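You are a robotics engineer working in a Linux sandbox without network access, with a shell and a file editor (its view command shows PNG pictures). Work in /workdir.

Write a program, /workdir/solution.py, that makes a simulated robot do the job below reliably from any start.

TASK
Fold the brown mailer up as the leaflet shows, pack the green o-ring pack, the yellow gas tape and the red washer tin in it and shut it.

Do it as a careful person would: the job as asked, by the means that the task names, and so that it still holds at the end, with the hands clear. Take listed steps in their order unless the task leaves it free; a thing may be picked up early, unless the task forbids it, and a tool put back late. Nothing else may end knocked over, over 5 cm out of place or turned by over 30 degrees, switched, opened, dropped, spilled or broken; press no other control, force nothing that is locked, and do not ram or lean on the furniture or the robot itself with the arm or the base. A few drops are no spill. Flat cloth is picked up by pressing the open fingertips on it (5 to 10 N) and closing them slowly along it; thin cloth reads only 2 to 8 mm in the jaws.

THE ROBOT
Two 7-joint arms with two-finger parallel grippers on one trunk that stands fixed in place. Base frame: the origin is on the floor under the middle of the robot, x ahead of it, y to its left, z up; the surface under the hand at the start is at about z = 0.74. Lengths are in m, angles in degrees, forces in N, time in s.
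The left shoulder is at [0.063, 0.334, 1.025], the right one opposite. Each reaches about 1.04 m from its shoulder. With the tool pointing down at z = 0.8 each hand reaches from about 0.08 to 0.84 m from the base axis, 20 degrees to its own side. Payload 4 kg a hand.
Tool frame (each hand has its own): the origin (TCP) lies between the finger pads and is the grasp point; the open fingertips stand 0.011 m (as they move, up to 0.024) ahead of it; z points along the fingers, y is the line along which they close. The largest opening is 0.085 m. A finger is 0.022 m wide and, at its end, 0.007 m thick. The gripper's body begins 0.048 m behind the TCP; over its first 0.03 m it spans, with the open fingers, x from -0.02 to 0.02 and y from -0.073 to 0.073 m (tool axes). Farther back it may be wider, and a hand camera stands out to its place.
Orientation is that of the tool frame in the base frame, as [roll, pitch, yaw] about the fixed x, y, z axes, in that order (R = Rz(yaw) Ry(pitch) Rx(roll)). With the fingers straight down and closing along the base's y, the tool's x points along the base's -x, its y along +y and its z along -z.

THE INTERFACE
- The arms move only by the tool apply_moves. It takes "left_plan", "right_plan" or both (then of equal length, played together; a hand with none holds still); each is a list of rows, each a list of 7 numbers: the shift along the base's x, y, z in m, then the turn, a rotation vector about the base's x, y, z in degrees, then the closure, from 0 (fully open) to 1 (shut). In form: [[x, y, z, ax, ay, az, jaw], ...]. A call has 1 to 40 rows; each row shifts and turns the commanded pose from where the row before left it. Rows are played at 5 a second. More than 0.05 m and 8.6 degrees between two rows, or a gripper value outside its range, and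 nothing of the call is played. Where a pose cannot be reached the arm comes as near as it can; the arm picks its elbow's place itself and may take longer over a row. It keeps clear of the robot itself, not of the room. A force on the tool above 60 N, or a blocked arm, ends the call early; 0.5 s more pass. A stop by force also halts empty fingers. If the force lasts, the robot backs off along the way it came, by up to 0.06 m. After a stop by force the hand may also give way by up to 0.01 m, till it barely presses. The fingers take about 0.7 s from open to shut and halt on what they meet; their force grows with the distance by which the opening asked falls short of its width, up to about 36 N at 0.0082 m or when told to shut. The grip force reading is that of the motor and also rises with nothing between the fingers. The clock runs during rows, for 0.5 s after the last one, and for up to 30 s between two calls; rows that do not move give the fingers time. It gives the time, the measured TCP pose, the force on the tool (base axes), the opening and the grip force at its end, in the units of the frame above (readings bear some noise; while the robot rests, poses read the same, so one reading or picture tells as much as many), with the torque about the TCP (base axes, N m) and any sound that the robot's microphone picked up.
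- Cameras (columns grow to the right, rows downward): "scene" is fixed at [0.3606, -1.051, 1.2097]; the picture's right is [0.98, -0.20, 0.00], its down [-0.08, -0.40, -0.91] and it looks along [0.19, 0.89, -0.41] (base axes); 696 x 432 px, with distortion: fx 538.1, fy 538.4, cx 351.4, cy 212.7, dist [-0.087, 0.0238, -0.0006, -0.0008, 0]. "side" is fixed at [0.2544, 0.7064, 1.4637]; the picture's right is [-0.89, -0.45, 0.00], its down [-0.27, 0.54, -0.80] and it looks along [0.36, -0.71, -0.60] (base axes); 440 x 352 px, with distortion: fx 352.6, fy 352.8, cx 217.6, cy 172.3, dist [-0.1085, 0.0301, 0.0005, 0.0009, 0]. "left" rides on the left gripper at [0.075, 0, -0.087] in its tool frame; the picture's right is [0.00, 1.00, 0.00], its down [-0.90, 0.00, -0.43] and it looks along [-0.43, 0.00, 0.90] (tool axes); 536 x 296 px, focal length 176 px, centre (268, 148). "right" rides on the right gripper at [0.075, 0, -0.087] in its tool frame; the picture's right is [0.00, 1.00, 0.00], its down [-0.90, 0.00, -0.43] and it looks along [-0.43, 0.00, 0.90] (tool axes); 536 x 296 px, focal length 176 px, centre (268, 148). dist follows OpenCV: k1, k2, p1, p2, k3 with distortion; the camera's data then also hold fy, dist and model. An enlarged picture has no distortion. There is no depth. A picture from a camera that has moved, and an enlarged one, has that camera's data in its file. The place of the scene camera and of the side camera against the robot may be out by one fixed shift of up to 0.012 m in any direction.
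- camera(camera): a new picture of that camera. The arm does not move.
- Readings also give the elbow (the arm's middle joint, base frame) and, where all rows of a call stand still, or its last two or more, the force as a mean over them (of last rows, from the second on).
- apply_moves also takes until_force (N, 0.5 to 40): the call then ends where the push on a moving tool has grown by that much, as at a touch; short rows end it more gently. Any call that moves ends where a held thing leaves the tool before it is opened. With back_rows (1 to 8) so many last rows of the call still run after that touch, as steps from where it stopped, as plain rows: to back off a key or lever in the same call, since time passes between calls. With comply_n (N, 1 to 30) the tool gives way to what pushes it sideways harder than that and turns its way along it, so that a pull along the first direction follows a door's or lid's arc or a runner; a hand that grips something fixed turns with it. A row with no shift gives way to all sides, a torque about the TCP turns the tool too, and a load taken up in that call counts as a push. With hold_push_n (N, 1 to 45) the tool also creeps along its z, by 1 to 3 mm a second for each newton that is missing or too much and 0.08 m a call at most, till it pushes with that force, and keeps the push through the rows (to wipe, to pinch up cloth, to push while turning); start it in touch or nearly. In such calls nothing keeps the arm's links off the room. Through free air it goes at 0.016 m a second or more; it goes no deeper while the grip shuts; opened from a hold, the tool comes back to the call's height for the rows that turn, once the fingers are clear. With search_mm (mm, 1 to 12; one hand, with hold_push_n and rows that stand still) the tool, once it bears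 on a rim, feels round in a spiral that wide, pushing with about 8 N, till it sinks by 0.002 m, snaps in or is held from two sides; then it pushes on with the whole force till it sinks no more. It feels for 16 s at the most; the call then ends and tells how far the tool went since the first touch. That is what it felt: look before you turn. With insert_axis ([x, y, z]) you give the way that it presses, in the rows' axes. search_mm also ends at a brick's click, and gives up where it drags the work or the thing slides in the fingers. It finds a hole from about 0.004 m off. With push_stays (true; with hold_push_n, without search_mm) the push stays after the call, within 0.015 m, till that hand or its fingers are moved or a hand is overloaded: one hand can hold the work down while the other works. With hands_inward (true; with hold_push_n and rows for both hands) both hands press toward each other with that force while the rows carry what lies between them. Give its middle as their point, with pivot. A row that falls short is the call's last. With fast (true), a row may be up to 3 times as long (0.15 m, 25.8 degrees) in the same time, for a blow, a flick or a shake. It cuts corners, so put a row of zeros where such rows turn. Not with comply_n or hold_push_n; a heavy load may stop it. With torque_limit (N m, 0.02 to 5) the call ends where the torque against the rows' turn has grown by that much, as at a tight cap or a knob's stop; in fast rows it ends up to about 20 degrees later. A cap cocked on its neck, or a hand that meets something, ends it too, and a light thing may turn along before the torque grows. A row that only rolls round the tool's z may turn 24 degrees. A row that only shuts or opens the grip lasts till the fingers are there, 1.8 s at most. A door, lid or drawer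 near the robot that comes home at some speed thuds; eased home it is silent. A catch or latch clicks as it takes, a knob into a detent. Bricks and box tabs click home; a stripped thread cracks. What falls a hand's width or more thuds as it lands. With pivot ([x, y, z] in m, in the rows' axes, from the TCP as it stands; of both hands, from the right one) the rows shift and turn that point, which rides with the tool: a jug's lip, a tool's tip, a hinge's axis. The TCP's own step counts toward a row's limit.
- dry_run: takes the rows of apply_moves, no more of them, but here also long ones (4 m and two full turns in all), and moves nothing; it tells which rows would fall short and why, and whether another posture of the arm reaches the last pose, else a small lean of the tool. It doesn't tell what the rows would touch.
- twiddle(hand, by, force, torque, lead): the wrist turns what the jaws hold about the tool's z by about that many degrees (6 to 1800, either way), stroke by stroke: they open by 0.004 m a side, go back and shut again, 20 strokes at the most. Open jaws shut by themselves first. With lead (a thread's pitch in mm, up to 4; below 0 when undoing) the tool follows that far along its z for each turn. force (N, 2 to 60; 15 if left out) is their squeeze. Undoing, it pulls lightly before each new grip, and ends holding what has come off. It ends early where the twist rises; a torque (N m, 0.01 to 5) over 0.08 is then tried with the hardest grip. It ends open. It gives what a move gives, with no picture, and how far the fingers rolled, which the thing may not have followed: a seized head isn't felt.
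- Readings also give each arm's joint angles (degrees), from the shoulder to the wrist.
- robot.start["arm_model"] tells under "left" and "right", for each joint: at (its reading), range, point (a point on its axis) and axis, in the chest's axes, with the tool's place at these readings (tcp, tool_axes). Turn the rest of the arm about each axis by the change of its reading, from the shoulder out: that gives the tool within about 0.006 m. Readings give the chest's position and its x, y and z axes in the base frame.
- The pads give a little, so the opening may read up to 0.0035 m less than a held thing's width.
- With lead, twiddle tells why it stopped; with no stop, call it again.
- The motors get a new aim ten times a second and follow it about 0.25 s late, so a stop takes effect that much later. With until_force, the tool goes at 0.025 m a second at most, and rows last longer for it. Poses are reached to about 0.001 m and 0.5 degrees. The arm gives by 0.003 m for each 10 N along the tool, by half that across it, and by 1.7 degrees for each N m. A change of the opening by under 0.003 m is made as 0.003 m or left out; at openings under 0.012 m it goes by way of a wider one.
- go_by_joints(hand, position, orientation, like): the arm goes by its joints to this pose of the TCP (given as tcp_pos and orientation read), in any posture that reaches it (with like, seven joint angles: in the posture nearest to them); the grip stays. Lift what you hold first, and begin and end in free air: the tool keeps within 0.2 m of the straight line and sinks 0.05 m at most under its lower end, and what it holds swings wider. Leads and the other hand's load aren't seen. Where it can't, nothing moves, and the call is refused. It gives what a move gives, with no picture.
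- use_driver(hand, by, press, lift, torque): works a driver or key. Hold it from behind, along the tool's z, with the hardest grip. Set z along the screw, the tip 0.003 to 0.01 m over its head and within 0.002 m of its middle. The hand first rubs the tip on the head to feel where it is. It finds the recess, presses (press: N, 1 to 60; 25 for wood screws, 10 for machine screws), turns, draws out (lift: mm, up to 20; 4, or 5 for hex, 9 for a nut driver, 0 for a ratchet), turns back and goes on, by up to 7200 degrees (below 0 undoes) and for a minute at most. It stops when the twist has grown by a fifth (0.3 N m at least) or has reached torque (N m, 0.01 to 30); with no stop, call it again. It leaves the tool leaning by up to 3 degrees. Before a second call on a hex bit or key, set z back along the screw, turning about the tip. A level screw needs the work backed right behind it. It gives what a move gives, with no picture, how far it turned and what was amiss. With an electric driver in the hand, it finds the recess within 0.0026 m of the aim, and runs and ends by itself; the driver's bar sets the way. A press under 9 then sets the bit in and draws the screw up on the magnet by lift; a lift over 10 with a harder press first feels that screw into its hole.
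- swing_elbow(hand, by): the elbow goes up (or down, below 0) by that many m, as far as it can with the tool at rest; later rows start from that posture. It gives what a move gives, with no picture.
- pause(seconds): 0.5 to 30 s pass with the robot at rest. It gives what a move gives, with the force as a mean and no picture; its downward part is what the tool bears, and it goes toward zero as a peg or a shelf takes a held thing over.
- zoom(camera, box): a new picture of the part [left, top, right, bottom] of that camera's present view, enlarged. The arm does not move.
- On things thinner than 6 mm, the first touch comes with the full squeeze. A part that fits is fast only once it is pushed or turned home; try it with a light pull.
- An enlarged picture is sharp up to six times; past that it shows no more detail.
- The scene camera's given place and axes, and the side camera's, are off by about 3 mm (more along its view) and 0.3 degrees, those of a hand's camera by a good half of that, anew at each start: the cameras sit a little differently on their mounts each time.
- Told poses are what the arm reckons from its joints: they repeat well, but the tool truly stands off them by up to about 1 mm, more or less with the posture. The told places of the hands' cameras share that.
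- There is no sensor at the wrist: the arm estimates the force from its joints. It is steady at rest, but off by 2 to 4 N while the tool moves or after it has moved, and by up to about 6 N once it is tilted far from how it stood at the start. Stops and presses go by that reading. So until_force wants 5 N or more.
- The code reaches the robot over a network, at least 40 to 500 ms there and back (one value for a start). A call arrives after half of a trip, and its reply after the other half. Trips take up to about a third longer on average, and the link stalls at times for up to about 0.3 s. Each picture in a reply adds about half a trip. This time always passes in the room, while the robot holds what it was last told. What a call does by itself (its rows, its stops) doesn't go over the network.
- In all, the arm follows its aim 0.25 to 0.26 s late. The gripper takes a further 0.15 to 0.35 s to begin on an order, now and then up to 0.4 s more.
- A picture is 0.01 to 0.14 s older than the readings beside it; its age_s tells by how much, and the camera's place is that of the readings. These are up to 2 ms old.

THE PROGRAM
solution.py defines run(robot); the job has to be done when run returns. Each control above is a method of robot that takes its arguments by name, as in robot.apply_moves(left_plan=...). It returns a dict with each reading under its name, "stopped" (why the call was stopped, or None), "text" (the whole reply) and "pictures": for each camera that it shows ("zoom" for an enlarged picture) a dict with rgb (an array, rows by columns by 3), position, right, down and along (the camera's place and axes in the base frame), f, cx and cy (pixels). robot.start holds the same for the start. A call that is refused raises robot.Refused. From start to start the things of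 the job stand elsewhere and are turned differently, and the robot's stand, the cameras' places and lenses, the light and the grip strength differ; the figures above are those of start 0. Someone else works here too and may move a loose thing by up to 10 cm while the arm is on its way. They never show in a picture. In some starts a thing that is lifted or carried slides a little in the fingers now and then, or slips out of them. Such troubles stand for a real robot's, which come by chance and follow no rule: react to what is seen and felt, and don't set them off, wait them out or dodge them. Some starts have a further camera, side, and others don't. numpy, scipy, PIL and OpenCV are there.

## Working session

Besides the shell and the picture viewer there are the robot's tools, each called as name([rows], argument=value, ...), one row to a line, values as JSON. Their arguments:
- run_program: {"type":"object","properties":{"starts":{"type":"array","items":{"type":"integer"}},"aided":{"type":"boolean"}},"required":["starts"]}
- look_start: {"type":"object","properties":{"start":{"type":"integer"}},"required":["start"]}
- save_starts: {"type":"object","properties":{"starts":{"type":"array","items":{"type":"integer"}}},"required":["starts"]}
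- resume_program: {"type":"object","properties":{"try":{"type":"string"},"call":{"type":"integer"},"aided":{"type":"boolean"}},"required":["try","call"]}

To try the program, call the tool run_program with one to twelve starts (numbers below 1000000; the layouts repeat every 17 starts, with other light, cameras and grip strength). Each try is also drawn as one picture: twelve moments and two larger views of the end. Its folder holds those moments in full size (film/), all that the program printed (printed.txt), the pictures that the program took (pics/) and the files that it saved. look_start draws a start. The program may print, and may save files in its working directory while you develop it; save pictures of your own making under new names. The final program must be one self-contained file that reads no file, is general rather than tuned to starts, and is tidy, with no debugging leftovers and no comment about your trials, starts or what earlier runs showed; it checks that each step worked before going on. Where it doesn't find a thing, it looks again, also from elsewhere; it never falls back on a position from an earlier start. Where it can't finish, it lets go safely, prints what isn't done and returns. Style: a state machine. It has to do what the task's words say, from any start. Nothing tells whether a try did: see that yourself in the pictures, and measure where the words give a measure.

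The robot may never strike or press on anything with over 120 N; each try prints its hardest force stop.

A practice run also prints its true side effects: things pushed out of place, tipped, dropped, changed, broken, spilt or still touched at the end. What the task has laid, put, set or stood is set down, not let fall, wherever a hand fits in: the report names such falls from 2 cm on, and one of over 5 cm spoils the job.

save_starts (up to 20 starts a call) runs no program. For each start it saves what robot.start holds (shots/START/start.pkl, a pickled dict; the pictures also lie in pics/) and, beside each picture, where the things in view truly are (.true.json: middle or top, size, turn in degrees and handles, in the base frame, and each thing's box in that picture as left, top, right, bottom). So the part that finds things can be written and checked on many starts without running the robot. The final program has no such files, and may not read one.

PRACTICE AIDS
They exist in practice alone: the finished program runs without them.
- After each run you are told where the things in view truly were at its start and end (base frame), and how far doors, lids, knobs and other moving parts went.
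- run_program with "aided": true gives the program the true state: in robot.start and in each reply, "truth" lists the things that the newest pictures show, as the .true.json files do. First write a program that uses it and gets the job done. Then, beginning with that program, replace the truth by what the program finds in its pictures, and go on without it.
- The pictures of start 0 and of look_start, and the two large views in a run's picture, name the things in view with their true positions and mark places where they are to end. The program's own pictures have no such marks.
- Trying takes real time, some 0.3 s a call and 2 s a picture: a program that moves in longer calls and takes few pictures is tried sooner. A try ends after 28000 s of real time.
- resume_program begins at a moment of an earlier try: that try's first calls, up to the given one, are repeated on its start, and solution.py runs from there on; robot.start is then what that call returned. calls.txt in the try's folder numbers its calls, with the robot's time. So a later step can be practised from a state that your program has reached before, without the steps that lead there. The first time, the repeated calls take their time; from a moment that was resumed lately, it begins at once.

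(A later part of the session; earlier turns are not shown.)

```bash
cd /workdir; cat src/a_head.py src/b_model.py src/c_vision.py
```

```text
"""Fold a roll-end mailer up from its flat blank, pack three things in it and shut it.

Lengths are in mm and angles in degrees; only the class Rig speaks to the robot, in metres.
The mailer's frame has its origin on the table under the middle of the floor panel, u to the
right, v towards the lid and w up. Moves are written for the right hand on the right half of
the mailer and mirrored for the left. The states of the job are the methods of the class Job.
"""
import re
from collections import Counter, namedtuple

import cv2
import numpy as np
from scipy.spatial.transform import Rotation

TABLE = 740.0
RIGHT, LEFT = 1, -1
SIDES = (RIGHT, LEFT)
FRONT, BACK = -1, 1
HAND = {RIGHT: "right", LEFT: "left"}
END = {FRONT: "front", BACK: "back"}


class Setback(Exception):
    """A step did not work; the job looks again and decides anew."""


class GiveUp(Exception):
    """A step has failed too often."""


# --------------------------------------------------------------------------------- geometry

def vec(*values):
    return np.array(values, float)


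def unit(v):
    return v / np.linalg.norm(v, axis=-1, keepdims=True)


def cos_sin(angle):
    return np.cos(np.radians(angle)), np.sin(np.radians(angle))


def wrap(angle):
    return (angle + 180.0) % 360.0 - 180.0


def turn(axis, angle):
    return Rotation.from_rotvec(np.asarray(axis, float) * angle, degrees=True).as_matrix()


def turn_between(a, b):
    """Rotation vector, in degrees, that takes orientation a to orientation b."""
    return Rotation.from_matrix(b @ a.T).as_rotvec(degrees=True)


def nearest_rotation(m):
    u, _, vt = np.linalg.svd(m)
    return u @ vt


def steps(first, last, most):
    """Evenly spaced values after first up to last, no further apart than most."""
    return np.linspace(first, last, int(np.ceil(abs(last - first) / most)) + 1)[1:]


X, Y, Z = np.eye(3)


class Place:
    """A frame on the table top."""

    def __init__(self, x, y, yaw):
        self.x, self.y, self.yaw = float(x), float(y), float(yaw)
        self.origin = vec(x, y, TABLE)
        self.axes = turn(Z, yaw)

    def to_base(self, points):
        return np.asarray(points, float) @ self.axes.T + self.origin

    def from_base(self, points):
        return (np.asarray(points, float) - self.origin) @ self.axes

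    def moved(self, dx, dy, dyaw):
        return Place(self.x + dx, self.y + dy, self.yaw + dyaw)

    def offset_to(self, other):
        return vec(other.x - self.x, other.y - self.y, wrap(other.yaw - self.yaw))


# ------------------------------------------------------------------------------- the mailer

CARD = 2.8
HALF = CARD / 2
Panel = namedtuple("Panel", "parent outline edges")


def blank_panels():
    """The panels of the flat blank, parents first. Each outline begins with its crease;
    edges tells for each of its sides whether it is that crease (h), cut (c) or neither."""
    panels = {
        "floor": Panel(None, [(-98, -59), (98, -59), (98, 59), (-98, 59)], "----"),
        "front wall": Panel("floor", [(-95.5, -59), (95.5, -59), (95.5, -127.7), (11, -127.7),
                                      (-11, -127.7), (-95.5, -127.7)], "h-c-c-"),
        "back wall": Panel("floor", [(-95.5, 59), (95.5, 59), (95.5, 128), (-95.5, 128)], "h---"),
        "lid": Panel("back wall", [(-87, 128), (87, 128), (87, 242), (-87, 242)], "h---"),
        "tuck": Panel("lid", [(-83, 242), (83, 242), (82, 288), (77, 300), (65, 305), (-65, 305),
                              (-77, 300), (-82, 288)], "hccccccc"),
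    }
    ear = [(95.5, 62), (95.5, 126.5), (126, 124.5), (150, 110.5), (150, 66), (146, 62)]
    for side, hand in HAND.items():
        half = {
            "front ear": Panel("front wall", [(u, -v) for u, v in ear], "hccc-c"),
            "back ear": Panel("back wall", ear, "hccc-c"),
            "outer": Panel("floor", [(98, -60.5), (98, 60.5), (167, 60.5), (167, -60.5)], "hc-c"),
            "top": Panel(hand + " outer", [(167, -57), (167, 57), (174, 57), (174, -57)], "h---"),
            "inner": Panel(hand + " top", [(174, -56.7), (174, 56.7), (239.5, 54), (239.5, 42),
                                           (239.5, 21), (239.5, -21), (239.5, -42), (239.5, -54)],
                           "hcc-c-cc"),
            "wing": Panel("lid", [(87, 131), (87, 235), (146, 215.5), (146, 179), (130, 160),
                                  (116, 145), (99, 133.5)], "hcccccc"),
        }
        for name, (parent, outline, edges) in half.items():
            panels[f"{hand} {name}"] = Panel(parent, [(side * u, v) for u, v in outline], edges)
    return {name: p._replace(outline=np.c_[p.outline, np.full(len(p.outline), HALF)])
            for name, p in panels.items()}


PANELS = blank_panels()
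NAMES = list(PANELS)
PARENT = np.array([NAMES.index(p.parent or "floor") for p in PANELS.values()])


def outward_sides(outline):
    """Outward normals of a convex outline's sides, in its plane."""
    normals = unit(np.cross(np.roll(outline, -1, 0) - outline, Z))
    return normals * np.sign(np.sum(normals * (outline - outline.mean(0)), 1))[:, None]


OUTWARD = [outward_sides(p.outline) for p in PANELS.values()]
Marks = namedtuple("Marks", "panel point along outward crease")


def edge_marks(spacing=9.0):
    """Points along every crease and cut edge of the blank, by which it is seen."""
    marks = []
    for index, panel in enumerate(PANELS.values()):
        ends = np.roll(panel.outline, -1, 0)
        for a, b, outward, kind in zip(panel.outline, ends, OUTWARD[index], panel.edges):
            count = 0 if kind == "-" else int(np.linalg.norm(b - a) / spacing)
            marks += [(index, a + (b - a) * (k + 0.5) / count, unit(b - a), outward, kind == "h")
                      for k in range(count)]
    return Marks(*map(np.array, zip(*marks)))


MARKS = edge_marks()


class Mailer:
    """Where the mailer is and how far each crease is bent."""

    def __init__(self, place, bends=None):
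        self.place = place
        self.bends = bends or dict.fromkeys(NAMES, 0.0)

    def changed(self, shift=(0, 0, 0), bends=()):
        return Mailer(self.place.moved(*shift), {**self.bends, **dict(bends)})

    def frames(self):
        """Rotation and shift of each panel from the flat blank into the base frame."""
        rots, shifts = [self.place.axes], [self.place.origin]
        for index in range(1, len(NAMES)):
            hinge = PANELS[NAMES[index]].outline[0]
            bend = turn(np.cross(Z, OUTWARD[index][0]), self.bends[NAMES[index]])
            rot, shift = rots[PARENT[index]], shifts[PARENT[index]]
            rots.append(rot @ bend)
            shifts.append(shift + rot @ (hinge - bend @ hinge))
        return np.array(rots), np.array(shifts)

    def locate(self, panels, points):
        rots, shifts = self.frames()
        return np.einsum("nij,nj->ni", rots[panels], points) + shifts[panels]

    def marks_seen_from(self, eye):
        """Panel, point in the blank and direction of the marks that no panel hides from eye.
        The points are moved onto that face or corner of the card which shows the edge."""
        rots, shifts = self.frames()
        eyes = np.einsum("nji,nj->ni", rots, eye - shifts)
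        own, parent = MARKS.panel, PARENT[MARKS.panel]
        sight = eyes[own] - MARKS.point
        facing = np.sign(sight[:, 2])
        lift = Z * (facing * (np.sum(sight * MARKS.outward, 1) < 0))[:, None]
        parent_up = np.einsum("nji,nj->ni", rots[own], rots[parent][:, :, 2])
        inside = np.where((facing > 0) & (eyes[parent, 2] > HALF), 1.0, -1.0)
        corner = inside[:, None] * (Z + parent_up) / np.maximum(1 + parent_up[:, 2:], 0.7)
        points = MARKS.point + HALF * np.where(MARKS.crease[:, None], corner, lift)

        base = np.einsum("nij,nj->ni", rots[own], points) + shifts[own]
        seen = np.ones(len(own), bool)
        for index, panel in enumerate(PANELS.values()):
            start = (base - shifts[index]) @ rots[index]
            ray = unit(eyes[index] - start)
            reach = (HALF - start[:, 2]) / np.where(np.abs(ray[:, 2]) < 1e-6, 1e-6, ray[:, 2])
            hit = start + ray * reach[:, None]
            beyond = hit @ OUTWARD[index].T - np.sum(panel.outline * OUTWARD[index], 1)
            touching = (own == index) | (MARKS.crease & (parent == index))
            seen &= (reach < 0.5) | (beyond.max(1) > np.where(touching, -1.5, 1.0))
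        return own[seen], points[seen], MARKS.along[seen]


# ----------------------------------------------------------------------------------- seeing

DIRECTIONS = 16
CHANCE = 0.4
MOUNT_SPREAD = vec(1.5, 1.5, 2.0, 0.17, 0.17, 0.17)


def blur(image, sigma):
    return cv2.GaussianBlur(image, (0, 0), sigma)


def disc(diameter):
    return cv2.getStructuringElement(cv2.MORPH_ELLIPSE, (int(diameter) | 1,) * 2)


class View:
    """A picture of a hand's camera. mount is that camera's error of place and aim as far as
    it is known; blockers are balls (x, y, z, radius) that stand for the hands in view."""

    def __init__(self, side, picture, mount, blockers):
        self.side, self.mount, self.blockers = side, mount, blockers
        self.logs = np.log(np.asarray(picture["rgb"], np.float32) + 12)
        self.height, self.width = self.logs.shape[:2]
        self.eye = 1000 * np.array(picture["position"], float)
        self.axes = nearest_rotation(np.c_[picture["right"], picture["down"], picture["along"]])
        self.focal, self.centre = picture["f"], vec(picture["cx"], picture["cy"]) - 0.5
        self.edges = self.scale = None

    def project(self, points):
        seen = ((points - self.eye) @ self.axes - self.mount[:3]) @ turn(self.mount[3:], 1)
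        return self.centre + self.focal * seen[..., :2] / np.maximum(seen[..., 2:], 1)

    def clear(self, points):
        """Which of the points are in the picture and not behind a hand."""
        pixels = self.project(points)
        inside = np.all((pixels > 4) & (pixels < (self.width - 5, self.height - 5)), 1)
        sight, balls = points - self.eye, self.blockers[:, :3] - self.eye
        share = np.clip(sight @ balls.T / np.sum(sight ** 2, 1)[:, None], 0, 1)
        apart = np.linalg.norm(share[..., None] * sight[:, None] - balls, axis=2)
        return inside & np.all(apart > self.blockers[:, 3], 1)

    def find_edges(self, target):
        """How strong an edge or a line each pixel shows, for each direction."""
        self.scale = self.focal / ((target - self.eye) @ self.axes[:, 2])
        across = max(0.9, 1.2 * self.scale)
        ys, xs = np.mgrid[-12:13, -12:13]
        red, green, blue = cv2.split(self.logs)
        channels = ((red + green + blue) / 3 / 0.05, ((red + green) / 2 - blue) / 0.05)
        self.edges = np.zeros((DIRECTIONS, self.height, self.width), np.float32)
        for k, (c, s) in enumerate(zip(*cos_sin(np.arange(DIRECTIONS) * 180 / DIRECTIONS))):
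            n, t = (ys * c - xs * s) / across, (xs * c + ys * s) / (3.3 * across)
            bell = np.exp(-(n ** 2 + t ** 2) / 2)
            line = (n ** 2 - np.sum(n ** 2 * bell) / bell.sum()) * bell
            for kernel in (n * bell, line):
                kernel = (2 * kernel / np.abs(kernel).sum()).astype(np.float32)
                self.edges[k] += sum(cv2.filter2D(channel, -1, kernel) ** 2 for channel in channels)

    def edge_votes(self, pixels, directions):
        """From 0 to 1, how well edges of these directions show at these pixels."""
        layer = np.round(np.arctan2(directions[..., 1], directions[..., 0]) / np.pi * DIRECTIONS)
        xs = np.clip(pixels[..., 0], 0, self.width - 1)
        ys = np.clip(pixels[..., 1], 0, self.height - 1) + layer % DIRECTIONS * self.height
        strength = cv2.remap(self.edges.reshape(-1, self.width), np.atleast_2d(xs).astype(np.float32),
                             np.atleast_2d(ys).astype(np.float32), cv2.INTER_LINEAR)
        return strength / (1 + strength)

    def from_above(self, grid, height):
        """The picture's log colours on a level grid (xs, ys), and where it shows that grid."""
        points = np.dstack([*np.meshgrid(*grid, indexing="ij"),
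                            np.full((len(grid[0]), len(grid[1])), TABLE + height)])
        pixels = self.project(points).astype(np.float32)
        shown = np.all((pixels > 0) & (pixels < (self.width - 1, self.height - 1)), 2)
        return cv2.remap(self.logs, pixels, None, cv2.INTER_LINEAR), shown


def visible_marks(mailer, view, names=None):
    """Panels and blank points of the marks that view shows, their pixels and directions."""
    panels, points, along = mailer.marks_seen_from(view.eye)
    base = mailer.locate(panels, points)
    pixels = view.project(base)
    directions = view.project(mailer.locate(panels, points + along)) - pixels
    keep = view.clear(base) & (np.linalg.norm(directions, axis=1) > 0.3 * view.scale)
    if names is not None:
        keep &= np.isin(panels, [NAMES.index(name) for name in names])
    return panels[keep], points[keep], pixels[keep], unit(directions[keep])


def support(mailer, views, names=None):
    """The votes of all visible marks (of the named panels) for this state of the mailer."""
    votes = [np.zeros(0)]
    for view in views:
        _, _, pixels, directions = visible_marks(mailer, view, names)
        if len(pixels):
            votes.append(view.edge_votes(pixels, directions)[0])
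    return np.concatenate(votes)


def search_place(mailer, views, reach, swing, names=None):
    """The mailer where its edges show best, up to reach and swing from where it was."""
    spacing = max(2.0, reach / 20)
    shifts = np.arange(-reach, reach + 0.1, spacing)
    shifts = np.stack(np.meshgrid(shifts, shifts, 0.0), -1).reshape(-1, 1, 3)
    best = []
    for dyaw in np.arange(-swing, swing + 0.1, spacing / 2):
        turned, score = mailer.changed((0, 0, dyaw)), np.zeros(len(shifts))
        for view in views:
            panels, points, _, directions = visible_marks(turned, view, names)
            if len(panels):
                pixels = view.project(turned.locate(panels, points) + shifts)
                score += np.sum(view.edge_votes(pixels, directions) - CHANCE, 1)
        best.append((score.max(), *shifts[score.argmax(), 0, :2], dyaw))
    return mailer.changed(max(best)[1:])


def hanging_on(name):
    """This panel and all that it carries."""
    names = [name]
    for other, panel in PANELS.items():
        if panel.parent in names:
            names.append(other)
    return names


def search_bend(mailer, views, name, unsure):
    """The mailer with this crease bent as it shows best; an outer wall along with its inner one."""
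    low, high = unsure[name]
    options = [{name: angle} for angle in np.arange(low, high + 0.1, 2.0)]
    inner = name.replace("outer", "inner")
    if inner != name and inner in unsure:
        options = [{**option, inner: angle} for option in options for angle in np.arange(*unsure[inner], 8.0)]
    return max((mailer.changed(bends=option) for option in options),
               key=lambda state: np.sum(support(state, views, hanging_on(name)) - CHANCE))


def nearest_edges(mailer, view, reach):
    """For the visible marks: how far (mm) the picture's edge lies beside each, and how surely."""
    panels, points, pixels, directions = visible_marks(mailer, view)
    normals = directions @ np.array([[0, 1.0], [-1, 0]])
    if not len(panels):
        return panels, points, normals, np.zeros(0), np.zeros(0)
    offsets, spacing = np.linspace(-reach, reach, 25, retstep=True)
    votes = view.edge_votes(pixels[:, None] + normals[:, None] * offsets[:, None] * view.scale,
                            directions[:, None])
    left, middle, right = votes[:, :-2], votes[:, 1:-1], votes[:, 2:]
    worth = middle * (middle > left) * (middle >= right) * np.exp(-(offsets[1:-1] / reach) ** 2)
    pick = np.arange(len(votes)), worth.argmax(1)
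    between = (right - left)[pick] / np.maximum(2 * (2 * middle - left - right)[pick], 1e-9)
    found = offsets[1:-1][pick[1]] + spacing * np.clip(between, -0.5, 0.5)
    return panels, points, normals, found, worth[pick] ** 2


def refine(mailer, views, names=(), mounts=()):
    """Fits the place, the named bends and the given mounts (in place) to the edges in view."""
    def beside(state, view, panels, points, normals):
        return np.sum(view.project(state.locate(panels, points)) * normals, 1) / view.scale

    names, free = list(names), 3 + len(names)
    for reach in (5.0, 4.0, 3.0, 2.5, 2.5):
        rows, misses, weights = [], [], []
        nudged = [mailer.changed(0.1 * axis) for axis in np.eye(3)]
        nudged += [mailer.changed(bends={name: mailer.bends[name] + 0.1}) for name in names]
        for view in views:
            *marks, found, sure = nearest_edges(mailer, view, reach)
            now = beside(mailer, view, *marks)
            columns = [beside(state, view, *marks) - now for state in nudged]
            for mount in mounts:
                for k in range(6):
                    mount[k] += 0.1
                    columns.append(beside(mailer, view, *marks) - now)
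                    mount[k] -= 0.1
            rows.append(10 * np.array(columns).T)
            misses.append(found)
            weights.append(sure)
        rows, misses, weights = np.vstack(rows), np.concatenate(misses), np.concatenate(weights)
        stiffness = np.concatenate([np.full(free, 0.02), *[(2 / MOUNT_SPREAD) ** 2 for _ in mounts]])
        pull = stiffness * np.concatenate([np.zeros(free), *mounts])
        change = np.zeros(len(stiffness))
        for _ in range(4):
            weighted = rows.T * weights / (1 + ((misses - rows @ change) / (0.3 * reach)) ** 2)
            change = np.linalg.solve(weighted @ rows + np.diag(stiffness), weighted @ misses - pull)
        mailer = mailer.changed(change[:3], {n: mailer.bends[n] + d for n, d in zip(names, change[3:])})
        for mount, part in zip(mounts, change[free:].reshape(-1, 6)):
            mount += part
    return mailer


def track(mailer, views, unsure, fixed):
    """The mailer as views show it, and how well. unsure has the ranges of newly bent creases;
    the fixed ones cannot move any more."""
    loose = {name for crease in unsure for name in hanging_on(crease)}
    steady = [name for name in NAMES if name not in loose]
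    free = [name for name in NAMES if name in unsure or (mailer.bends[name] and name not in fixed)]
    fits = []
    for reach, swing in ((20, 5), (110, 24)):
        fit = search_place(mailer, views, reach, swing, steady)
        fit = refine(search_place(fit, views, 8, 2, steady), views)
        for name in free:
            if name in unsure:
                fit = search_bend(fit, views, name, unsure)
        fit = refine(fit, views, free)
        fits.append((fit, support(fit, views).mean()))
        if fits[-1][1] > 0.6:
            break
    return max(fits, key=lambda f: f[1])


def tints(logs, shown):
    """Redness, yellowness and lightness against the table's wood, the warmest large area."""
    red, green, blue = cv2.split(logs)
    values = np.dstack([red - green, green - blue, green])
    wood = shown if shown.any() else ~shown
    wood = wood & (green > np.percentile(green[wood], 80) - 0.9)
    wood = wood & (red - blue > np.percentile((red - blue)[wood], 75) - 0.35)
    return cv2.split(values - np.median(values[wood], 0))


def brownish(redness, yellowness, lightness):
    """Wood or card."""
    return (np.abs(redness) < 0.22) & (np.abs(redness + yellowness + 0.05) < 0.35) & (lightness > -1.0)


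TABLE_GRID = np.arange(100, 1100, 4.0), np.arange(-760, 760, 4.0)


def footprint(place, grid):
    """The flat blank at place as a mask on a level grid."""
    mask = np.zeros((len(grid[0]), len(grid[1])), np.uint8)
    for panel in PANELS.values():
        cells = (place.to_base(panel.outline)[:, :2] - (grid[0][0], grid[1][0])) / np.diff(grid[0][:2])
        cv2.fillConvexPoly(mask, np.int32(16 * cells[:, ::-1]), 1, shift=4)
    return mask


def distinctness(mailer, views):
    """How many more of its edges show for this place of the mailer than for places beside it."""
    beside = [support(mailer.changed((dx, dy, 0)), views) for dx in (-8, 8) for dy in (-8, 8)]
    return np.sum(support(mailer, views) - CHANCE) - np.sum(np.concatenate(beside) - CHANCE) / 4


def find_blank(views):
    """The flat blank, by its card being greyer than the wood and then by its edges."""
    greyer = 0
    for view in views:
        logs, shown = view.from_above(TABLE_GRID, CARD)
        redness, yellowness, lightness = tints(logs, shown)
        brown = (shown & brownish(redness, yellowness, lightness)).astype(np.float32)
        colour = yellowness + redness / 2
        around = blur(colour * brown, 15) / (blur(brown, 15) + 1e-3)
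        greyer += np.where(brown > 0, np.clip(around - colour, -0.06, 0.06),
                           -0.03 * (shown & (lightness > -1.3))).astype(np.float32)
    cells = (4.0 * np.arange(-84, 85),) * 2
    within_reach = np.hypot(*np.meshgrid(*TABLE_GRID, indexing="ij")) < 850
    guesses = []
    for yaw in range(-180, 180, 3):
        inside = footprint(Place(0, 0, yaw), cells).astype(np.float32)
        score = cv2.filter2D(greyer, -1, inside - blur(inside, 4), borderType=cv2.BORDER_CONSTANT)
        i, j = np.unravel_index(np.argmax(score * within_reach), score.shape)
        guesses.append((score[i, j], TABLE_GRID[0][i], TABLE_GRID[1][j], yaw))
    places = []
    for _, *numbers in sorted(guesses, reverse=True):
        place = Place(*numbers)
        if len(places) < 4 and all(np.any(np.abs(place.offset_to(p)) > (40, 40, 10)) for p in places):
            places.append(place)
    for view in views:
        view.find_edges(places[0].origin)
    fits = [refine(search_place(Mailer(place), views, 10, 3), views) for place in places]
    return max(fits, key=lambda mailer: distinctness(mailer, views))


def table_map(views):
    """Masks on TABLE_GRID: where there is bare wood or card, and where something else was seen."""
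    bare, seen = False, False
    for view in views:
        logs, shown = view.from_above(TABLE_GRID, 0)
        redness, yellowness, lightness = tints(logs, shown)
        bare = bare | (shown & brownish(redness, yellowness, lightness))
        seen = seen | (shown & (lightness > -1.0))
    bare = cv2.morphologyEx(bare.astype(np.uint8), cv2.MORPH_CLOSE, disc(7)) > 0
    return bare, seen & ~bare


Good = namedtuple("Good", "length width height tint")
GOODS = {
    "green o-ring pack": Good(70, 44, 16, lambda red, yellow: (yellow / 2 - red) * (red < -0.15)),
    "yellow gas tape": Good(52, 52, 17, lambda red, yellow: (yellow - 0.15) * (np.abs(red) < 0.25)),
    "red washer tin": Good(48, 48, 16, lambda red, yellow: (red - yellow / 2) * (yellow < 0.15)),
}
PACK, TAPE, TIN = GOODS


def rim(name):
    """The outline of one of the goods from above, in its own frame."""
    good = GOODS[name]
    if good.length > good.width:
        return np.array([(1, 1, 0), (-1, 1, 0), (-1, -1, 0), (1, -1, 0)]) * vec(*good[:3]) / 2
    return np.c_[(*cos_sin(np.arange(0, 360, 15)), np.zeros(24))] * good.width / 2


GOODS_GRID = np.arange(200, 1000, 2.0), np.arange(-720, 720, 2.0)


def blobs(tint):
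    """Outlines of the patches of a tint on GOODS_GRID; fainter ones too, as glare pales it."""
    for least in (0.35, 0.2, 0.11):
        mask = cv2.morphologyEx((tint > least).astype(np.uint8), cv2.MORPH_CLOSE, disc(5))
        for contour in cv2.findContours(mask, cv2.RETR_LIST, cv2.CHAIN_APPROX_SIMPLE)[0]:
            if cv2.contourArea(contour) < 600:
                cv2.drawContours(mask, [contour], 0, 1, -1)
        mask = cv2.morphologyEx(mask, cv2.MORPH_OPEN, disc(9))
        for contour in cv2.findContours(mask, cv2.RETR_EXTERNAL, cv2.CHAIN_APPROX_SIMPLE)[0]:
            left, top, width, height = cv2.boundingRect(contour)
            if np.sum(tint[top:top + height, left:left + width] > 0.35) > 20:
                yield cv2.convexHull(np.float32(contour[:, 0, ::-1] * 2 + [axis[0] for axis in GOODS_GRID]))


def find_good(name, view, floor=0.0):
    """How well (0 to 1) and where view shows one of the goods lying at the height floor."""
    good, middle = GOODS[name], floor + GOODS[name].height / 2
    logs, shown = view.from_above(GOODS_GRID, middle)
    redness, yellowness, lightness = tints(logs, shown)
    best = 0.0, None
    for blob in blobs(good.tint(redness, yellowness) * (shown & (lightness > -1.9))):
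        moments = cv2.moments(blob)
        if not 0.4 < moments["m00"] / (good.length * good.width) < 2.2:
            continue
        for yaw in range(0, 180, 2) if good.length > good.width else (0,):
            place = Place(moments["m10"] / moments["m00"], moments["m01"] / moments["m00"], yaw)
            solid = np.vstack([place.to_base(rim(name) + h * Z) for h in (floor, floor + good.height)])
            sight = solid - view.eye
            shadow = view.eye + sight * (TABLE + middle - view.eye[2]) / sight[:, 2:]
            shadow = cv2.convexHull(np.float32(shadow[:, :2]))
            shared = cv2.intersectConvexConvex(blob, shadow)[0]
            match = shared / (moments["m00"] + cv2.contourArea(shadow) - shared)
            if good.length == good.width:
                # The rim may be dark or of another colour, but the far edge is the top's.
                away = unit((place.origin - view.eye)[:2])
                place = place.moved(*(np.max(blob @ away) + 0.5 - np.max(shadow @ away)) * away, 0)
            if match > best[0]:
                best = match, place
    return best
```

```bash
cd /workdir; cat src/d_rig.py; sed -n 1,260p src/e_job.py
```

```text
# -------------------------------------------------------------------------------- the robot

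OPEN = 85.0
Pose = namedtuple("Pose", "pos rot gap")


def tip_reach(gap):
    """How far the fingertips stand ahead of the TCP at this opening."""
    return np.sqrt(57.0 ** 2 - (gap / 2 - 5.3) ** 2) - 32.75


def attitude(lean_to, lean, camera):
    """Fingers down with the camera at azimuth camera, the wrist then leant towards lean_to."""
    return turn(turn(Z, lean_to) @ Y, lean) @ turn(Z, camera + 180) @ np.diag([-1.0, 1, -1])


def tip_pose(place, side, point, rot, gap=0.0, finger=0, end=BACK):
    """Pose with the fingertips at point: their middle, or the inner edge of finger +1 or -1
    along the tool's y. Point and rot are mirrored for the left side and for the front end."""
    mirror = np.diag([side, end, 1.0])
    tcp = np.asarray(point, float) - rot @ vec(0, finger * gap / 2, tip_reach(gap))
    return Pose(place.to_base(mirror @ tcp),
                place.axes @ mirror @ rot @ np.diag([1.0, side * end, 1.0]), gap)


def raised(pose, height):
    return pose._replace(pos=pose.pos + height * Z)


class Arm:
    """Kinematics of one arm, to choose postures and to tell what is within reach."""

    def __init__(self, model, chest):
        self.zero = np.array(model["at"])
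        self.low, self.high = np.array(model["range"]).T + [[2], [-2]]
        self.points = 1000 * np.array(model["point"]) + chest
        self.axes = unit(np.array(model["axis"]))
        self.cross = np.array([np.cross(np.eye(3), axis) for axis in self.axes])
        self.tcp = 1000 * np.array(model["tcp"]) + chest
        self.tool = nearest_rotation(np.array(model["tool_axes"]).T)

    def forward(self, joints):
        rot, shift, points, axes = np.eye(3), np.zeros(3), [], []
        for point, axis, cross, c, s in zip(self.points, self.axes, self.cross,
                                            *cos_sin(joints - self.zero)):
            points.append(rot @ point + shift)
            axes.append(rot @ axis)
            bend = np.eye(3) + s * cross + (1 - c) * cross @ cross
            shift, rot = shift + rot @ (point - bend @ point), rot @ bend
        return rot @ self.tcp + shift, rot @ self.tool, np.array(points), np.array(axes)

    def wrist(self, pose):
        """Where the wrist is in that pose, from the shoulder."""
        return pose.pos - 310 * pose.rot[:, 2] - self.points[1]

    def drawn_in(self, pose):
        """That pose, moved level towards the shoulder if it would stretch the arm out."""
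        wrist = self.wrist(pose)
        excess = np.hypot(*wrist[:2]) - np.sqrt(max(715 ** 2 - wrist[2] ** 2, 0))
        return pose._replace(pos=pose.pos - max(excess, 0) * unit(wrist * (1, 1, 0)))

    def solve(self, pose, joints, rounds=60, elbow_up=1.0):
        """Joint angles near joints for pose; also the miss and the elbow's height."""
        joints = np.array(joints, float)
        for k in range(rounds):
            tcp, rot, points, axes = self.forward(joints)
            miss = np.r_[(pose.pos - tcp) / 1000, 0.3 * np.radians(turn_between(rot, pose.rot))]
            jacobian = np.r_[np.cross(axes, tcp - points).T / 1000, 0.3 * axes.T]
            inverse = jacobian.T @ np.linalg.inv(jacobian @ jacobian.T + 1e-4 * np.eye(6))
            wish = np.r_[np.cross(axes[:3], points[3] - points[:3])[:, 2] / 1000, np.zeros(4)]
            wish = elbow_up * wish + 0.6 * (np.exp((self.low - joints) / 8) - np.exp((joints - self.high) / 8))
            wish -= inverse @ (jacobian @ wish)
            change = np.degrees(inverse @ miss + wish * (0.5 if k < rounds - 8 else 0))
            change *= min(1, 15 / max(np.abs(change).max(), 1e-9))
            joints = np.clip(joints + change, self.low, self.high)
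        return joints, 1000 * np.linalg.norm(miss), points[3, 2]

    def posture(self, pose, flipped=False):
        """The best joint angles for pose, with the wrist bent the usual or the other way."""
        wrist = self.wrist(pose)
        heading = np.degrees(np.arctan2(wrist[1], wrist[0])) * self.axes[0, 2]
        found = []
        for roll in (-100, 0, 100):
            for twist, bend in ((110, -60), (-110, -60)) if flipped else ((0, 70), (0, -40)):
                joints, miss, elbow = self.solve(pose, [heading, 30, 0, 90, twist, bend, roll])
                room = min(np.minimum(joints - self.low, self.high - joints).min(), 28)
                cost = miss - elbow / 500 - room / 50 + 2 * ((joints[5] < 0) != flipped)
                found.append((cost, joints, miss))
        return min(found, key=lambda f: f[0])[1:]


class Rig:
    """Both arms and their cameras."""

    def __init__(self, robot):
        self.robot, self.reading = robot, robot.start
        chest = 1000 * np.array(robot.start["chest position"])
        self.arms = {s: Arm(robot.start["arm_model"][HAND[s]], chest) for s in SIDES}
        self.aim = {s: self.pose(s) for s in SIDES}
        self.mounts = {s: np.zeros(6) for s in SIDES}
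        self.clicks = 0
        self.lenses = {s: self.lens(s) for s in SIDES}

    def call(self, name, **arguments):
        try:
            reply = getattr(self.robot, name)(**arguments)
        except self.robot.Refused as refusal:
            raise Setback(f"{name} was refused: {refusal}") from None
        if "left_tcp_pos" in reply:
            self.reading = reply
        self.clicks += "".join(re.findall(r"heard: .*", reply["text"])).count("click")
        return reply

    def read(self, side, name):
        return np.array(self.reading[f"{HAND[side]}_{name}"], float)

    def gap(self, side):
        return 1000 * float(self.read(side, "finger_gap"))

    def pose(self, side):
        rot = Rotation.from_euler("xyz", self.read(side, "orientation"), degrees=True)
        return Pose(1000 * self.read(side, "tcp_pos"), rot.as_matrix(), self.gap(side))

    def lag(self, side):
        """How far the tool stands off its aim, which tells what pushes on it."""
        return self.pose(side).pos - self.aim[side].pos

    def settle(self, side):
        self.aim[side] = self.pose(side)._replace(gap=self.aim[side].gap)

    def hover(self, poses):
        """Brings hands (side: pose) to rest in free air, where an aim that was lost under load shows."""
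        for _ in range(2):
            self.move_both({side: [pose] for side, pose in poses.items()}, rest=2)
            astray = [side for side, pose in poses.items() if np.linalg.norm(self.lag(side)) > 1.5
                      or np.linalg.norm(turn_between(self.pose(side).rot, pose.rot)) > 1]
            if not astray:
                break
            for side in astray:
                self.settle(side)

    def interpolate(self, paths, step, swing):
        """The paths of the hands, in step with each other, cut into one pose per row."""
        rows = {side: [] for side in paths}
        last = {side: self.aim[side] for side in paths}
        for goals in zip(*paths.values()):
            ways = [(side, goal, last[side], turn_between(last[side].rot, goal.rot))
                    for side, goal in zip(paths, goals)]
            count = int(np.ceil(max(max(np.linalg.norm(goal.pos - start.pos) / step,
                                        np.linalg.norm(spin) / swing, 0.5)
                                    for _, goal, start, spin in ways) - 1e-6))
            for side, goal, start, spin in ways:
                rows[side] += [Pose(start.pos + t * (goal.pos - start.pos), turn(spin, t) @ start.rot,
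                                    start.gap + t * (goal.gap - start.gap))
                               for t in np.arange(1, count + 1) / count]
                last[side] = goal
        return rows

    def plan(self, side, poses):
        rows, last = [], self.aim[side]
        for pose in poses:
            rows.append([*((pose.pos - last.pos) / 1000), *turn_between(last.rot, pose.rot),
                         np.clip(1 - pose.gap / OPEN, 0, 1)])
            last = pose
        return np.array(rows).tolist()

    def move_both(self, paths, step=40.0, swing=8.0, rest=1, carrying=False, **options):
        """Plays the paths (side: poses). A flap that slides out of the fingers stops a call
        as a lost load does; unless the hand is carrying, the rest of the path is then played."""
        rows = {side: poses + poses[-1:] * rest
                for side, poses in self.interpolate(paths, step, swing).items()}
        while any(rows.values()):
            reply = self.call("apply_moves", **options,
                              **{HAND[s] + "_plan": self.plan(s, rows[s][:40]) for s in rows})
            stop, row = reply["stopped"], re.search(r"stopped in row (\d+)", reply["text"])
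            short = np.array(re.findall(r"short by ([\d.]+) m and ([\d.]+)", reply["text"]), float)
            played = max(int(row.group(1)), 1) if stop and row else 40
            for side, poses in rows.items():
                self.aim[side] = poses[:played][-1]
                if stop or short.size or "hold_push_n" in options:
                    self.settle(side)
            if short.size and np.any(short > (0.01, 4)):
                raise Setback("a pose was out of reach")
            if stop and "by as much as was asked" in stop:
                return
            if stop and (carrying or "left the tool" not in stop):
                raise Setback(stop)
            rows = {s: poses[played - bool(stop):] for s, poses in rows.items()}
            if stop or short.size:
                rows = self.interpolate(rows, step, swing)

    def move(self, side, poses, **options):
        self.move_both({side: poses}, **options)

    def grip(self, side, gap, rest=4, **options):
        self.move(side, [self.aim[side]._replace(gap=gap)], rest=rest, **options)

    def jump(self, side, pose, joints):
        """Goes by the joints, through free air, to pose in the posture nearest to joints."""
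        angles = Rotation.from_matrix(pose.rot).as_euler("xyz", degrees=True)
        for tries_left in (2, 1, 0):
            try:
                reply = self.call("go_by_joints", hand=HAND[side], position=(pose.pos / 1000).tolist(),
                                  orientation=angles.tolist(), like=np.asarray(joints).tolist())
                break
            except Setback:
                if not tries_left:
                    raise
        self.settle(side)
        if reply["stopped"]:
            raise Setback(reply["stopped"])

    def blockers(self):
        """Balls (x, y, z, radius) that cover both hands."""
        balls = []
        for side in SIDES:
            pos, rot, gap = self.pose(side)
            tip, half = tip_reach(gap), gap / 2
            own = [(0, 0, z, 46) for z in range(-95, -340, -40)] + [(0, 0, -62, 30)]
            for s in (1, -1):
                own += [(0, s * (half + 4), tip - back, 16) for back in (8, 20, 32)]
                own += [(0, s * (half + 16), tip - 52, 23), (0, s * (half / 2 + 32), -56, 28)]
            own = np.array(own, float)
            balls.append(np.c_[pos + own[:, :3] @ rot.T, own[:, 3]])
        return np.vstack(balls)

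    def view(self, side, around=None):
        """A new picture of that hand's camera, enlarged to the points around if given."""
        if around is None:
            picture = self.call("camera", camera=HAND[side])["pictures"][HAND[side]]
        else:
            lens, (pos, rot, _) = self.lenses[side], self.pose(side)
            seen = ((around - pos) @ rot - lens.eye) @ lens.axes
            pixels = lens.centre + lens.focal * seen[:, :2] / np.maximum(seen[:, 2:], 20)
            size = vec(lens.width, lens.height)
            low, high = np.clip(pixels.min(0) - 10, 0, size), np.clip(pixels.max(0) + 10, 0, size)
            half = size / 2 * np.clip(np.max((high - low) / size), 0.25, 1)
            middle = np.clip((low + high) / 2, half, size - half)
            box = [int(x) for x in (*(middle - half), *(middle + half))]
            picture = self.call("zoom", camera=HAND[side], box=box)["pictures"]["zoom"]
        return View(side, picture, self.mounts[side], self.blockers())

    def lens(self, side):
        """That hand's camera in the frame of its tool."""
        lens, (pos, rot, _) = self.view(side), self.pose(side)
        lens.eye, lens.axes = (lens.eye - pos) @ rot, rot.T @ lens.axes
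        return lens


# ---------------------------------------------------------------------------------- the job

HOME = Place(530, 0, -90)
BENCH = Place(538, 0, -89)
PARK = {s: Pose(vec(440, -300 * s, 1020), attitude(0, 0, 180), 0.0) for s in SIDES}
LOOKOUT = {s: Pose(vec(395, -260 * s, 1145), attitude(180, 15, 180), 0.0) for s in SIDES}
LOOKOUT_SHIFTS = ((0, 0, 0), (90, 0, 0), (0, 130, -40), (60, -90, -60))
CELLS = np.dstack([*np.meshgrid(*TABLE_GRID, indexing="ij"),
                   np.full([len(axis) for axis in TABLE_GRID], TABLE)])


def lookout(side, shift):
    return LOOKOUT[side]._replace(pos=LOOKOUT[side].pos + vec(1, -side, 1) * shift)


def room_around(mask):
    """For each cell of TABLE_GRID the distance to the nearest one in mask."""
    return 4.0 * cv2.distanceTransform((~mask).astype(np.uint8), cv2.DIST_L2, 5)


def cell_of(place):
    return tuple(np.abs(axis - value).argmin() for axis, value in zip(TABLE_GRID, (place.x, place.y)))


def is_near(place, goal):
    return np.all(np.abs(place.offset_to(goal)) < (7, 10, 2.5))


def radius_of(name):
    return np.linalg.norm(rim(name), axis=1).max()


def work_zone():
    """Where the hands come down low while they fold the mailer at HOME."""
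    u, v, _ = np.abs(HOME.from_base(CELLS)).transpose(2, 0, 1)
    return ((u < 380) & (v < 75)) | ((u < 290) & (v < 150)) | (footprint(HOME, TABLE_GRID) > 0)


def way_home(place, clutter):
    """Where to drag the blank next on its way HOME past the clutter, and all that this way sweeps."""
    ways = []
    spin = wrap(HOME.yaw - place.yaw)
    for dx, dy in ((0, 0), (0, -40), (-30, -80), (0, 40)):
        for by in (spin, spin - 360 * np.sign(spin)):
            pivot = Place(HOME.x + dx, HOME.y + dy, place.yaw)
            stops = [pivot.moved(0, 0, angle) for angle in steps(0, by, 60)] + [HOME]
            if np.linalg.norm(pivot.origin - place.origin) > 30 and (abs(by) > 45 or dx or dy):
                stops.insert(0, pivot)
            swept = 0
            for last, stop in zip([place] + stops, stops):
                for share in np.linspace(0, 1, 16):
                    swept |= footprint(last.moved(*(share * last.offset_to(stop))), TABLE_GRID)
            near = np.sum(clutter & (room_around(swept > 0) < 25))
            stop = next((stop for stop in stops if not is_near(place, stop)), HOME)
            ways.append((near + abs(by) / 10 + np.hypot(dx, dy) / 10, stop, swept > 0))
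    return min(ways, key=lambda way: way[0])[1:]


def ear_axes(wall, ear):
    """For the right back ear: the directions out along it, up its wall and off its inner face."""
    (cw, sw), (ce, se) = cos_sin(wall), cos_sin(ear)
    inward = vec(0, -sw, cw)
    return X * ce + inward * se, vec(0, cw, sw), inward * ce - X * se


def flap_sweep(angle, radius, shut):
    """Where the pad of a finger, or the middle of both if shut, is when it bends a flap by angle:
    beyond the crease, and off the panel."""
    c, s = cos_sin(angle)
    return radius * c + HALF * s, radius * s - HALF * c + np.interp(angle, (75, 105), (-7, 7 * shut))


EAR_ROOT = vec(95, 59, HALF)
LID_HINGE = vec(0, 60.5, 70.4)
LID_GRIP = 8
FLAPS = ["left wing", "right wing", "tuck"]
WING_GRIP, WING_HEIGHT = attitude(0, 80, 180), 76
BERTHS = {PACK: (0, -23), TAPE: (20, 29), TIN: (-22, 29)}


class Job:
    """The state machine. Each state does one step, checks it and returns the next state."""

    def __init__(self, robot):
        self.rig = Rig(robot)
        self.mailer = None
        self.unsure = {}
        self.goods = {}
        self.bare = self.clutter = None
        self.tries = Counter()
        self.fixed = []
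        self.packed = []
        self.slides = 0
        self.load = None
        self.floor_hand = None
        self.interrupted = None

    def attempt(self, what, most):
        """Counts a try at something, and tells which one it is."""
        self.tries[what] += 1
        if self.tries[what] > most:
            raise GiveUp(f"could not {what}")
        return self.tries[what]

    def step(self, state):
        try:
            return state()
        except Setback as setback:
            print(f"Setback in {state.__name__}: {setback}")
            if state != self.recover:
                self.interrupted = state
            return self.recover

    def recover(self):
        """Frees the hands and looks again, before the interrupted state is taken up anew."""
        self.attempt("get over the setbacks", 16)
        self.let_go()
        if self.interrupted in (self.survey, self.make_room, self.calibrate):
            return self.survey
        self.look()
        self.square_up(1 if self.packed else 0.6)
        return {self.push_tape_aside: self.stow, self.slide_pack_back: self.stow,
                self.shut_lid: self.gather_flaps}.get(self.interrupted, self.interrupted)

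    def let_go(self):
        """Puts a load back, backs both hands out of whatever they were doing and parks them."""
        rig = self.rig
        for side in SIDES:
            rig.settle(side)
        if self.load:
            (name, side, grip), self.load = self.load, None
            if rig.gap(side) > rig.aim[side].gap + 1.5:
                high = raised(rig.aim[side], max(TABLE + 115 - rig.aim[side].pos[2], 0))
                self.carry(name, side, [high, raised(grip, 110)], step=20)
                self.set_down(name, side, grip)
        for side in sorted(SIDES, key=lambda s: s == self.floor_hand):
            pos, rot, gap = rig.aim[side]
            if pos[2] < PARK[side].pos[2] - 10:
                if side != self.floor_hand and gap + 1.5 < rig.gap(side):
                    gap = min(rig.gap(side) + 14, OPEN)
                    rig.grip(side, gap)
                back = pos - 70 * rot[:, 2] + 5 * Z
                back[2] = min(back[2], PARK[side].pos[2])
                rig.move(side, [rig.arms[side].drawn_in(Pose(point, rot, gap))
                                for point in (back, vec(*back[:2], PARK[side].pos[2]))], step=15)
        self.floor_hand = None
        self.park(*SIDES)

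    def undone(self):
        """The parts of the job that are still open."""
        parts = [] if all(f"{hand} inner" in self.fixed for hand in HAND.values()) else ["folding the mailer"]
        return parts + [f"packing the {name}" for name in GOODS if name not in self.packed] + ["shutting it"]

    # ---- moves and looks that all states share

    def tip(self, side, point, rot, gap=0.0, finger=0, end=BACK):
        return tip_pose(self.mailer.place, side, point, rot, gap, finger, end)

    def reorient(self, side, pose, flipped=False):
        """At the parking place, takes up the posture from which a straight move leads to pose."""
        rig, arm = self.rig, self.rig.arms[side]
        if np.linalg.norm(rig.aim[side].pos - PARK[side].pos) > 3:
            rig.move(side, [rig.aim[side]._replace(pos=PARK[side].pos)], rest=0)
        ready = pose._replace(pos=PARK[side].pos)
        joints = arm.solve(ready, arm.posture(pose, flipped)[0])[0]
        if np.abs(joints - rig.read(side, "joint angles")).max() > 25:
            rig.jump(side, ready, joints)
        rig.hover({side: ready})

    def park(self, *sides):
        for side in sides:
            aim = self.rig.aim[side]
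            if (np.linalg.norm(aim.pos - PARK[side].pos) > 1 or aim.gap > 0
                    or np.linalg.norm(turn_between(aim.rot, PARK[side].rot)) > 1):
                self.reorient(side, PARK[side])

    def close_views(self, sides=SIDES):
        rots, shifts = self.mailer.frames()
        outline = np.vstack([panel.outline @ rot.T + shift
                             for panel, rot, shift in zip(PANELS.values(), rots, shifts)])
        views = [self.rig.view(side, outline) for side in sides]
        for view in views:
            view.find_edges(self.mailer.place.origin)
        return views

    def expect(self, name, bend, low, high):
        """Notes how a crease should come out of a step, and how it might."""
        self.mailer.bends[name], self.unsure[name] = bend, (low, high)

    def look(self, sides=SIDES):
        """Parks these hands and measures the mailer anew with their cameras."""
        self.park(*sides)
        mailer, quality = track(self.mailer, self.close_views(sides), self.unsure, self.fixed)
        if quality < 0.5:
            self.rig.hover({s: LOOKOUT[s] for s in sides})
            mailer, quality = track(self.mailer, self.close_views(sides), self.unsure, self.fixed)
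        if quality < 0.45:
            raise Setback("the mailer is not to be seen")
        self.mailer = mailer
        self.note(f"look {quality:.2f}")
        self.unsure = {}

    def hold_floor(self, side, spot, camera, gap, force):
        """Presses that hand's fingertips on the floor panel and leaves them there."""
        def over(height):
            return self.tip(side, (*spot, CARD + height), attitude(0, 0, camera), gap)

        self.reorient(side, over(100))
        self.rig.move(side, [over(170), over(100)])
        known = self.mailer
        self.look([-side])
        # One camera alone measures less well: it only tells whether the mailer has been moved.
        if np.all(np.abs(known.place.offset_to(self.mailer.place)) < (9, 9, 2.5)):
            self.mailer = known
        self.rig.move(side, [over(100), over(5)])
        self.floor_hand = side
        self.rig.move(side, [self.rig.aim[side]], rest=6, hold_push_n=force, push_stays=True)
        self.note("hold", side)

    def let_go_of_floor(self, side):
        self.rig.settle(side)
        self.rig.move(side, [raised(self.rig.aim[side], 170)])
        self.floor_hand = None

    def square_up(self, slack=1.5):
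        """Slides the mailer back to BENCH, if it has strayed too far from there."""
        for _ in range(3):
            if np.all(np.abs(self.mailer.place.offset_to(BENCH)) < slack * vec(14, 20, 3.5)):
                return
            if "right inner" in self.fixed and self.opening() > 70:
                self.tow(BENCH)
            elif max(self.mailer.bends[f"{hand} outer"] for hand in HAND.values()) < 7:
                self.park(*SIDES)
                self.drag(BENCH, 150)
            else:
                return
            self.look()

    def drag(self, goal, spread):
        """Presses both hands' fingertips on the flat card, at u = +-spread, and slides it to goal."""
        rig, start = self.rig, self.mailer.place
        way = start.offset_to(goal)
        hands = Place(start.x, start.y, -90 - way[2] / 2) if abs(wrap(start.yaw + 90)) > 15 else start

        def press(side, share, height=0.0):
            return tip_pose(hands.moved(*(share * way)), side, (spread, 0, CARD + height),
                            attitude(0, 0, 255))

        rig.move_both({s: [press(s, 0, 130), press(s, 0, 4)] for s in SIDES})
        rig.move_both({s: [rig.aim[s]] for s in SIDES}, rest=8, hold_push_n=8)
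        depth = {s: rig.aim[s].pos[2] - press(s, 0).pos[2] for s in SIDES}
        give = 5 / (np.hypot(*way[:2]) + spread * np.radians(abs(way[2])))
        rig.move_both({s: [press(s, share, depth[s]) for share in steps(0, 1 + give, 0.1)]
                       for s in SIDES}, step=12, swing=5, rest=2, hold_push_n=8)
        rig.move_both({s: [press(s, 1, depth[s]), press(s, 1, 130)] for s in SIDES})
        self.mailer = self.mailer.changed(way)
        self.note("drag")

    def astride_wall(self, place, back, gap):
```

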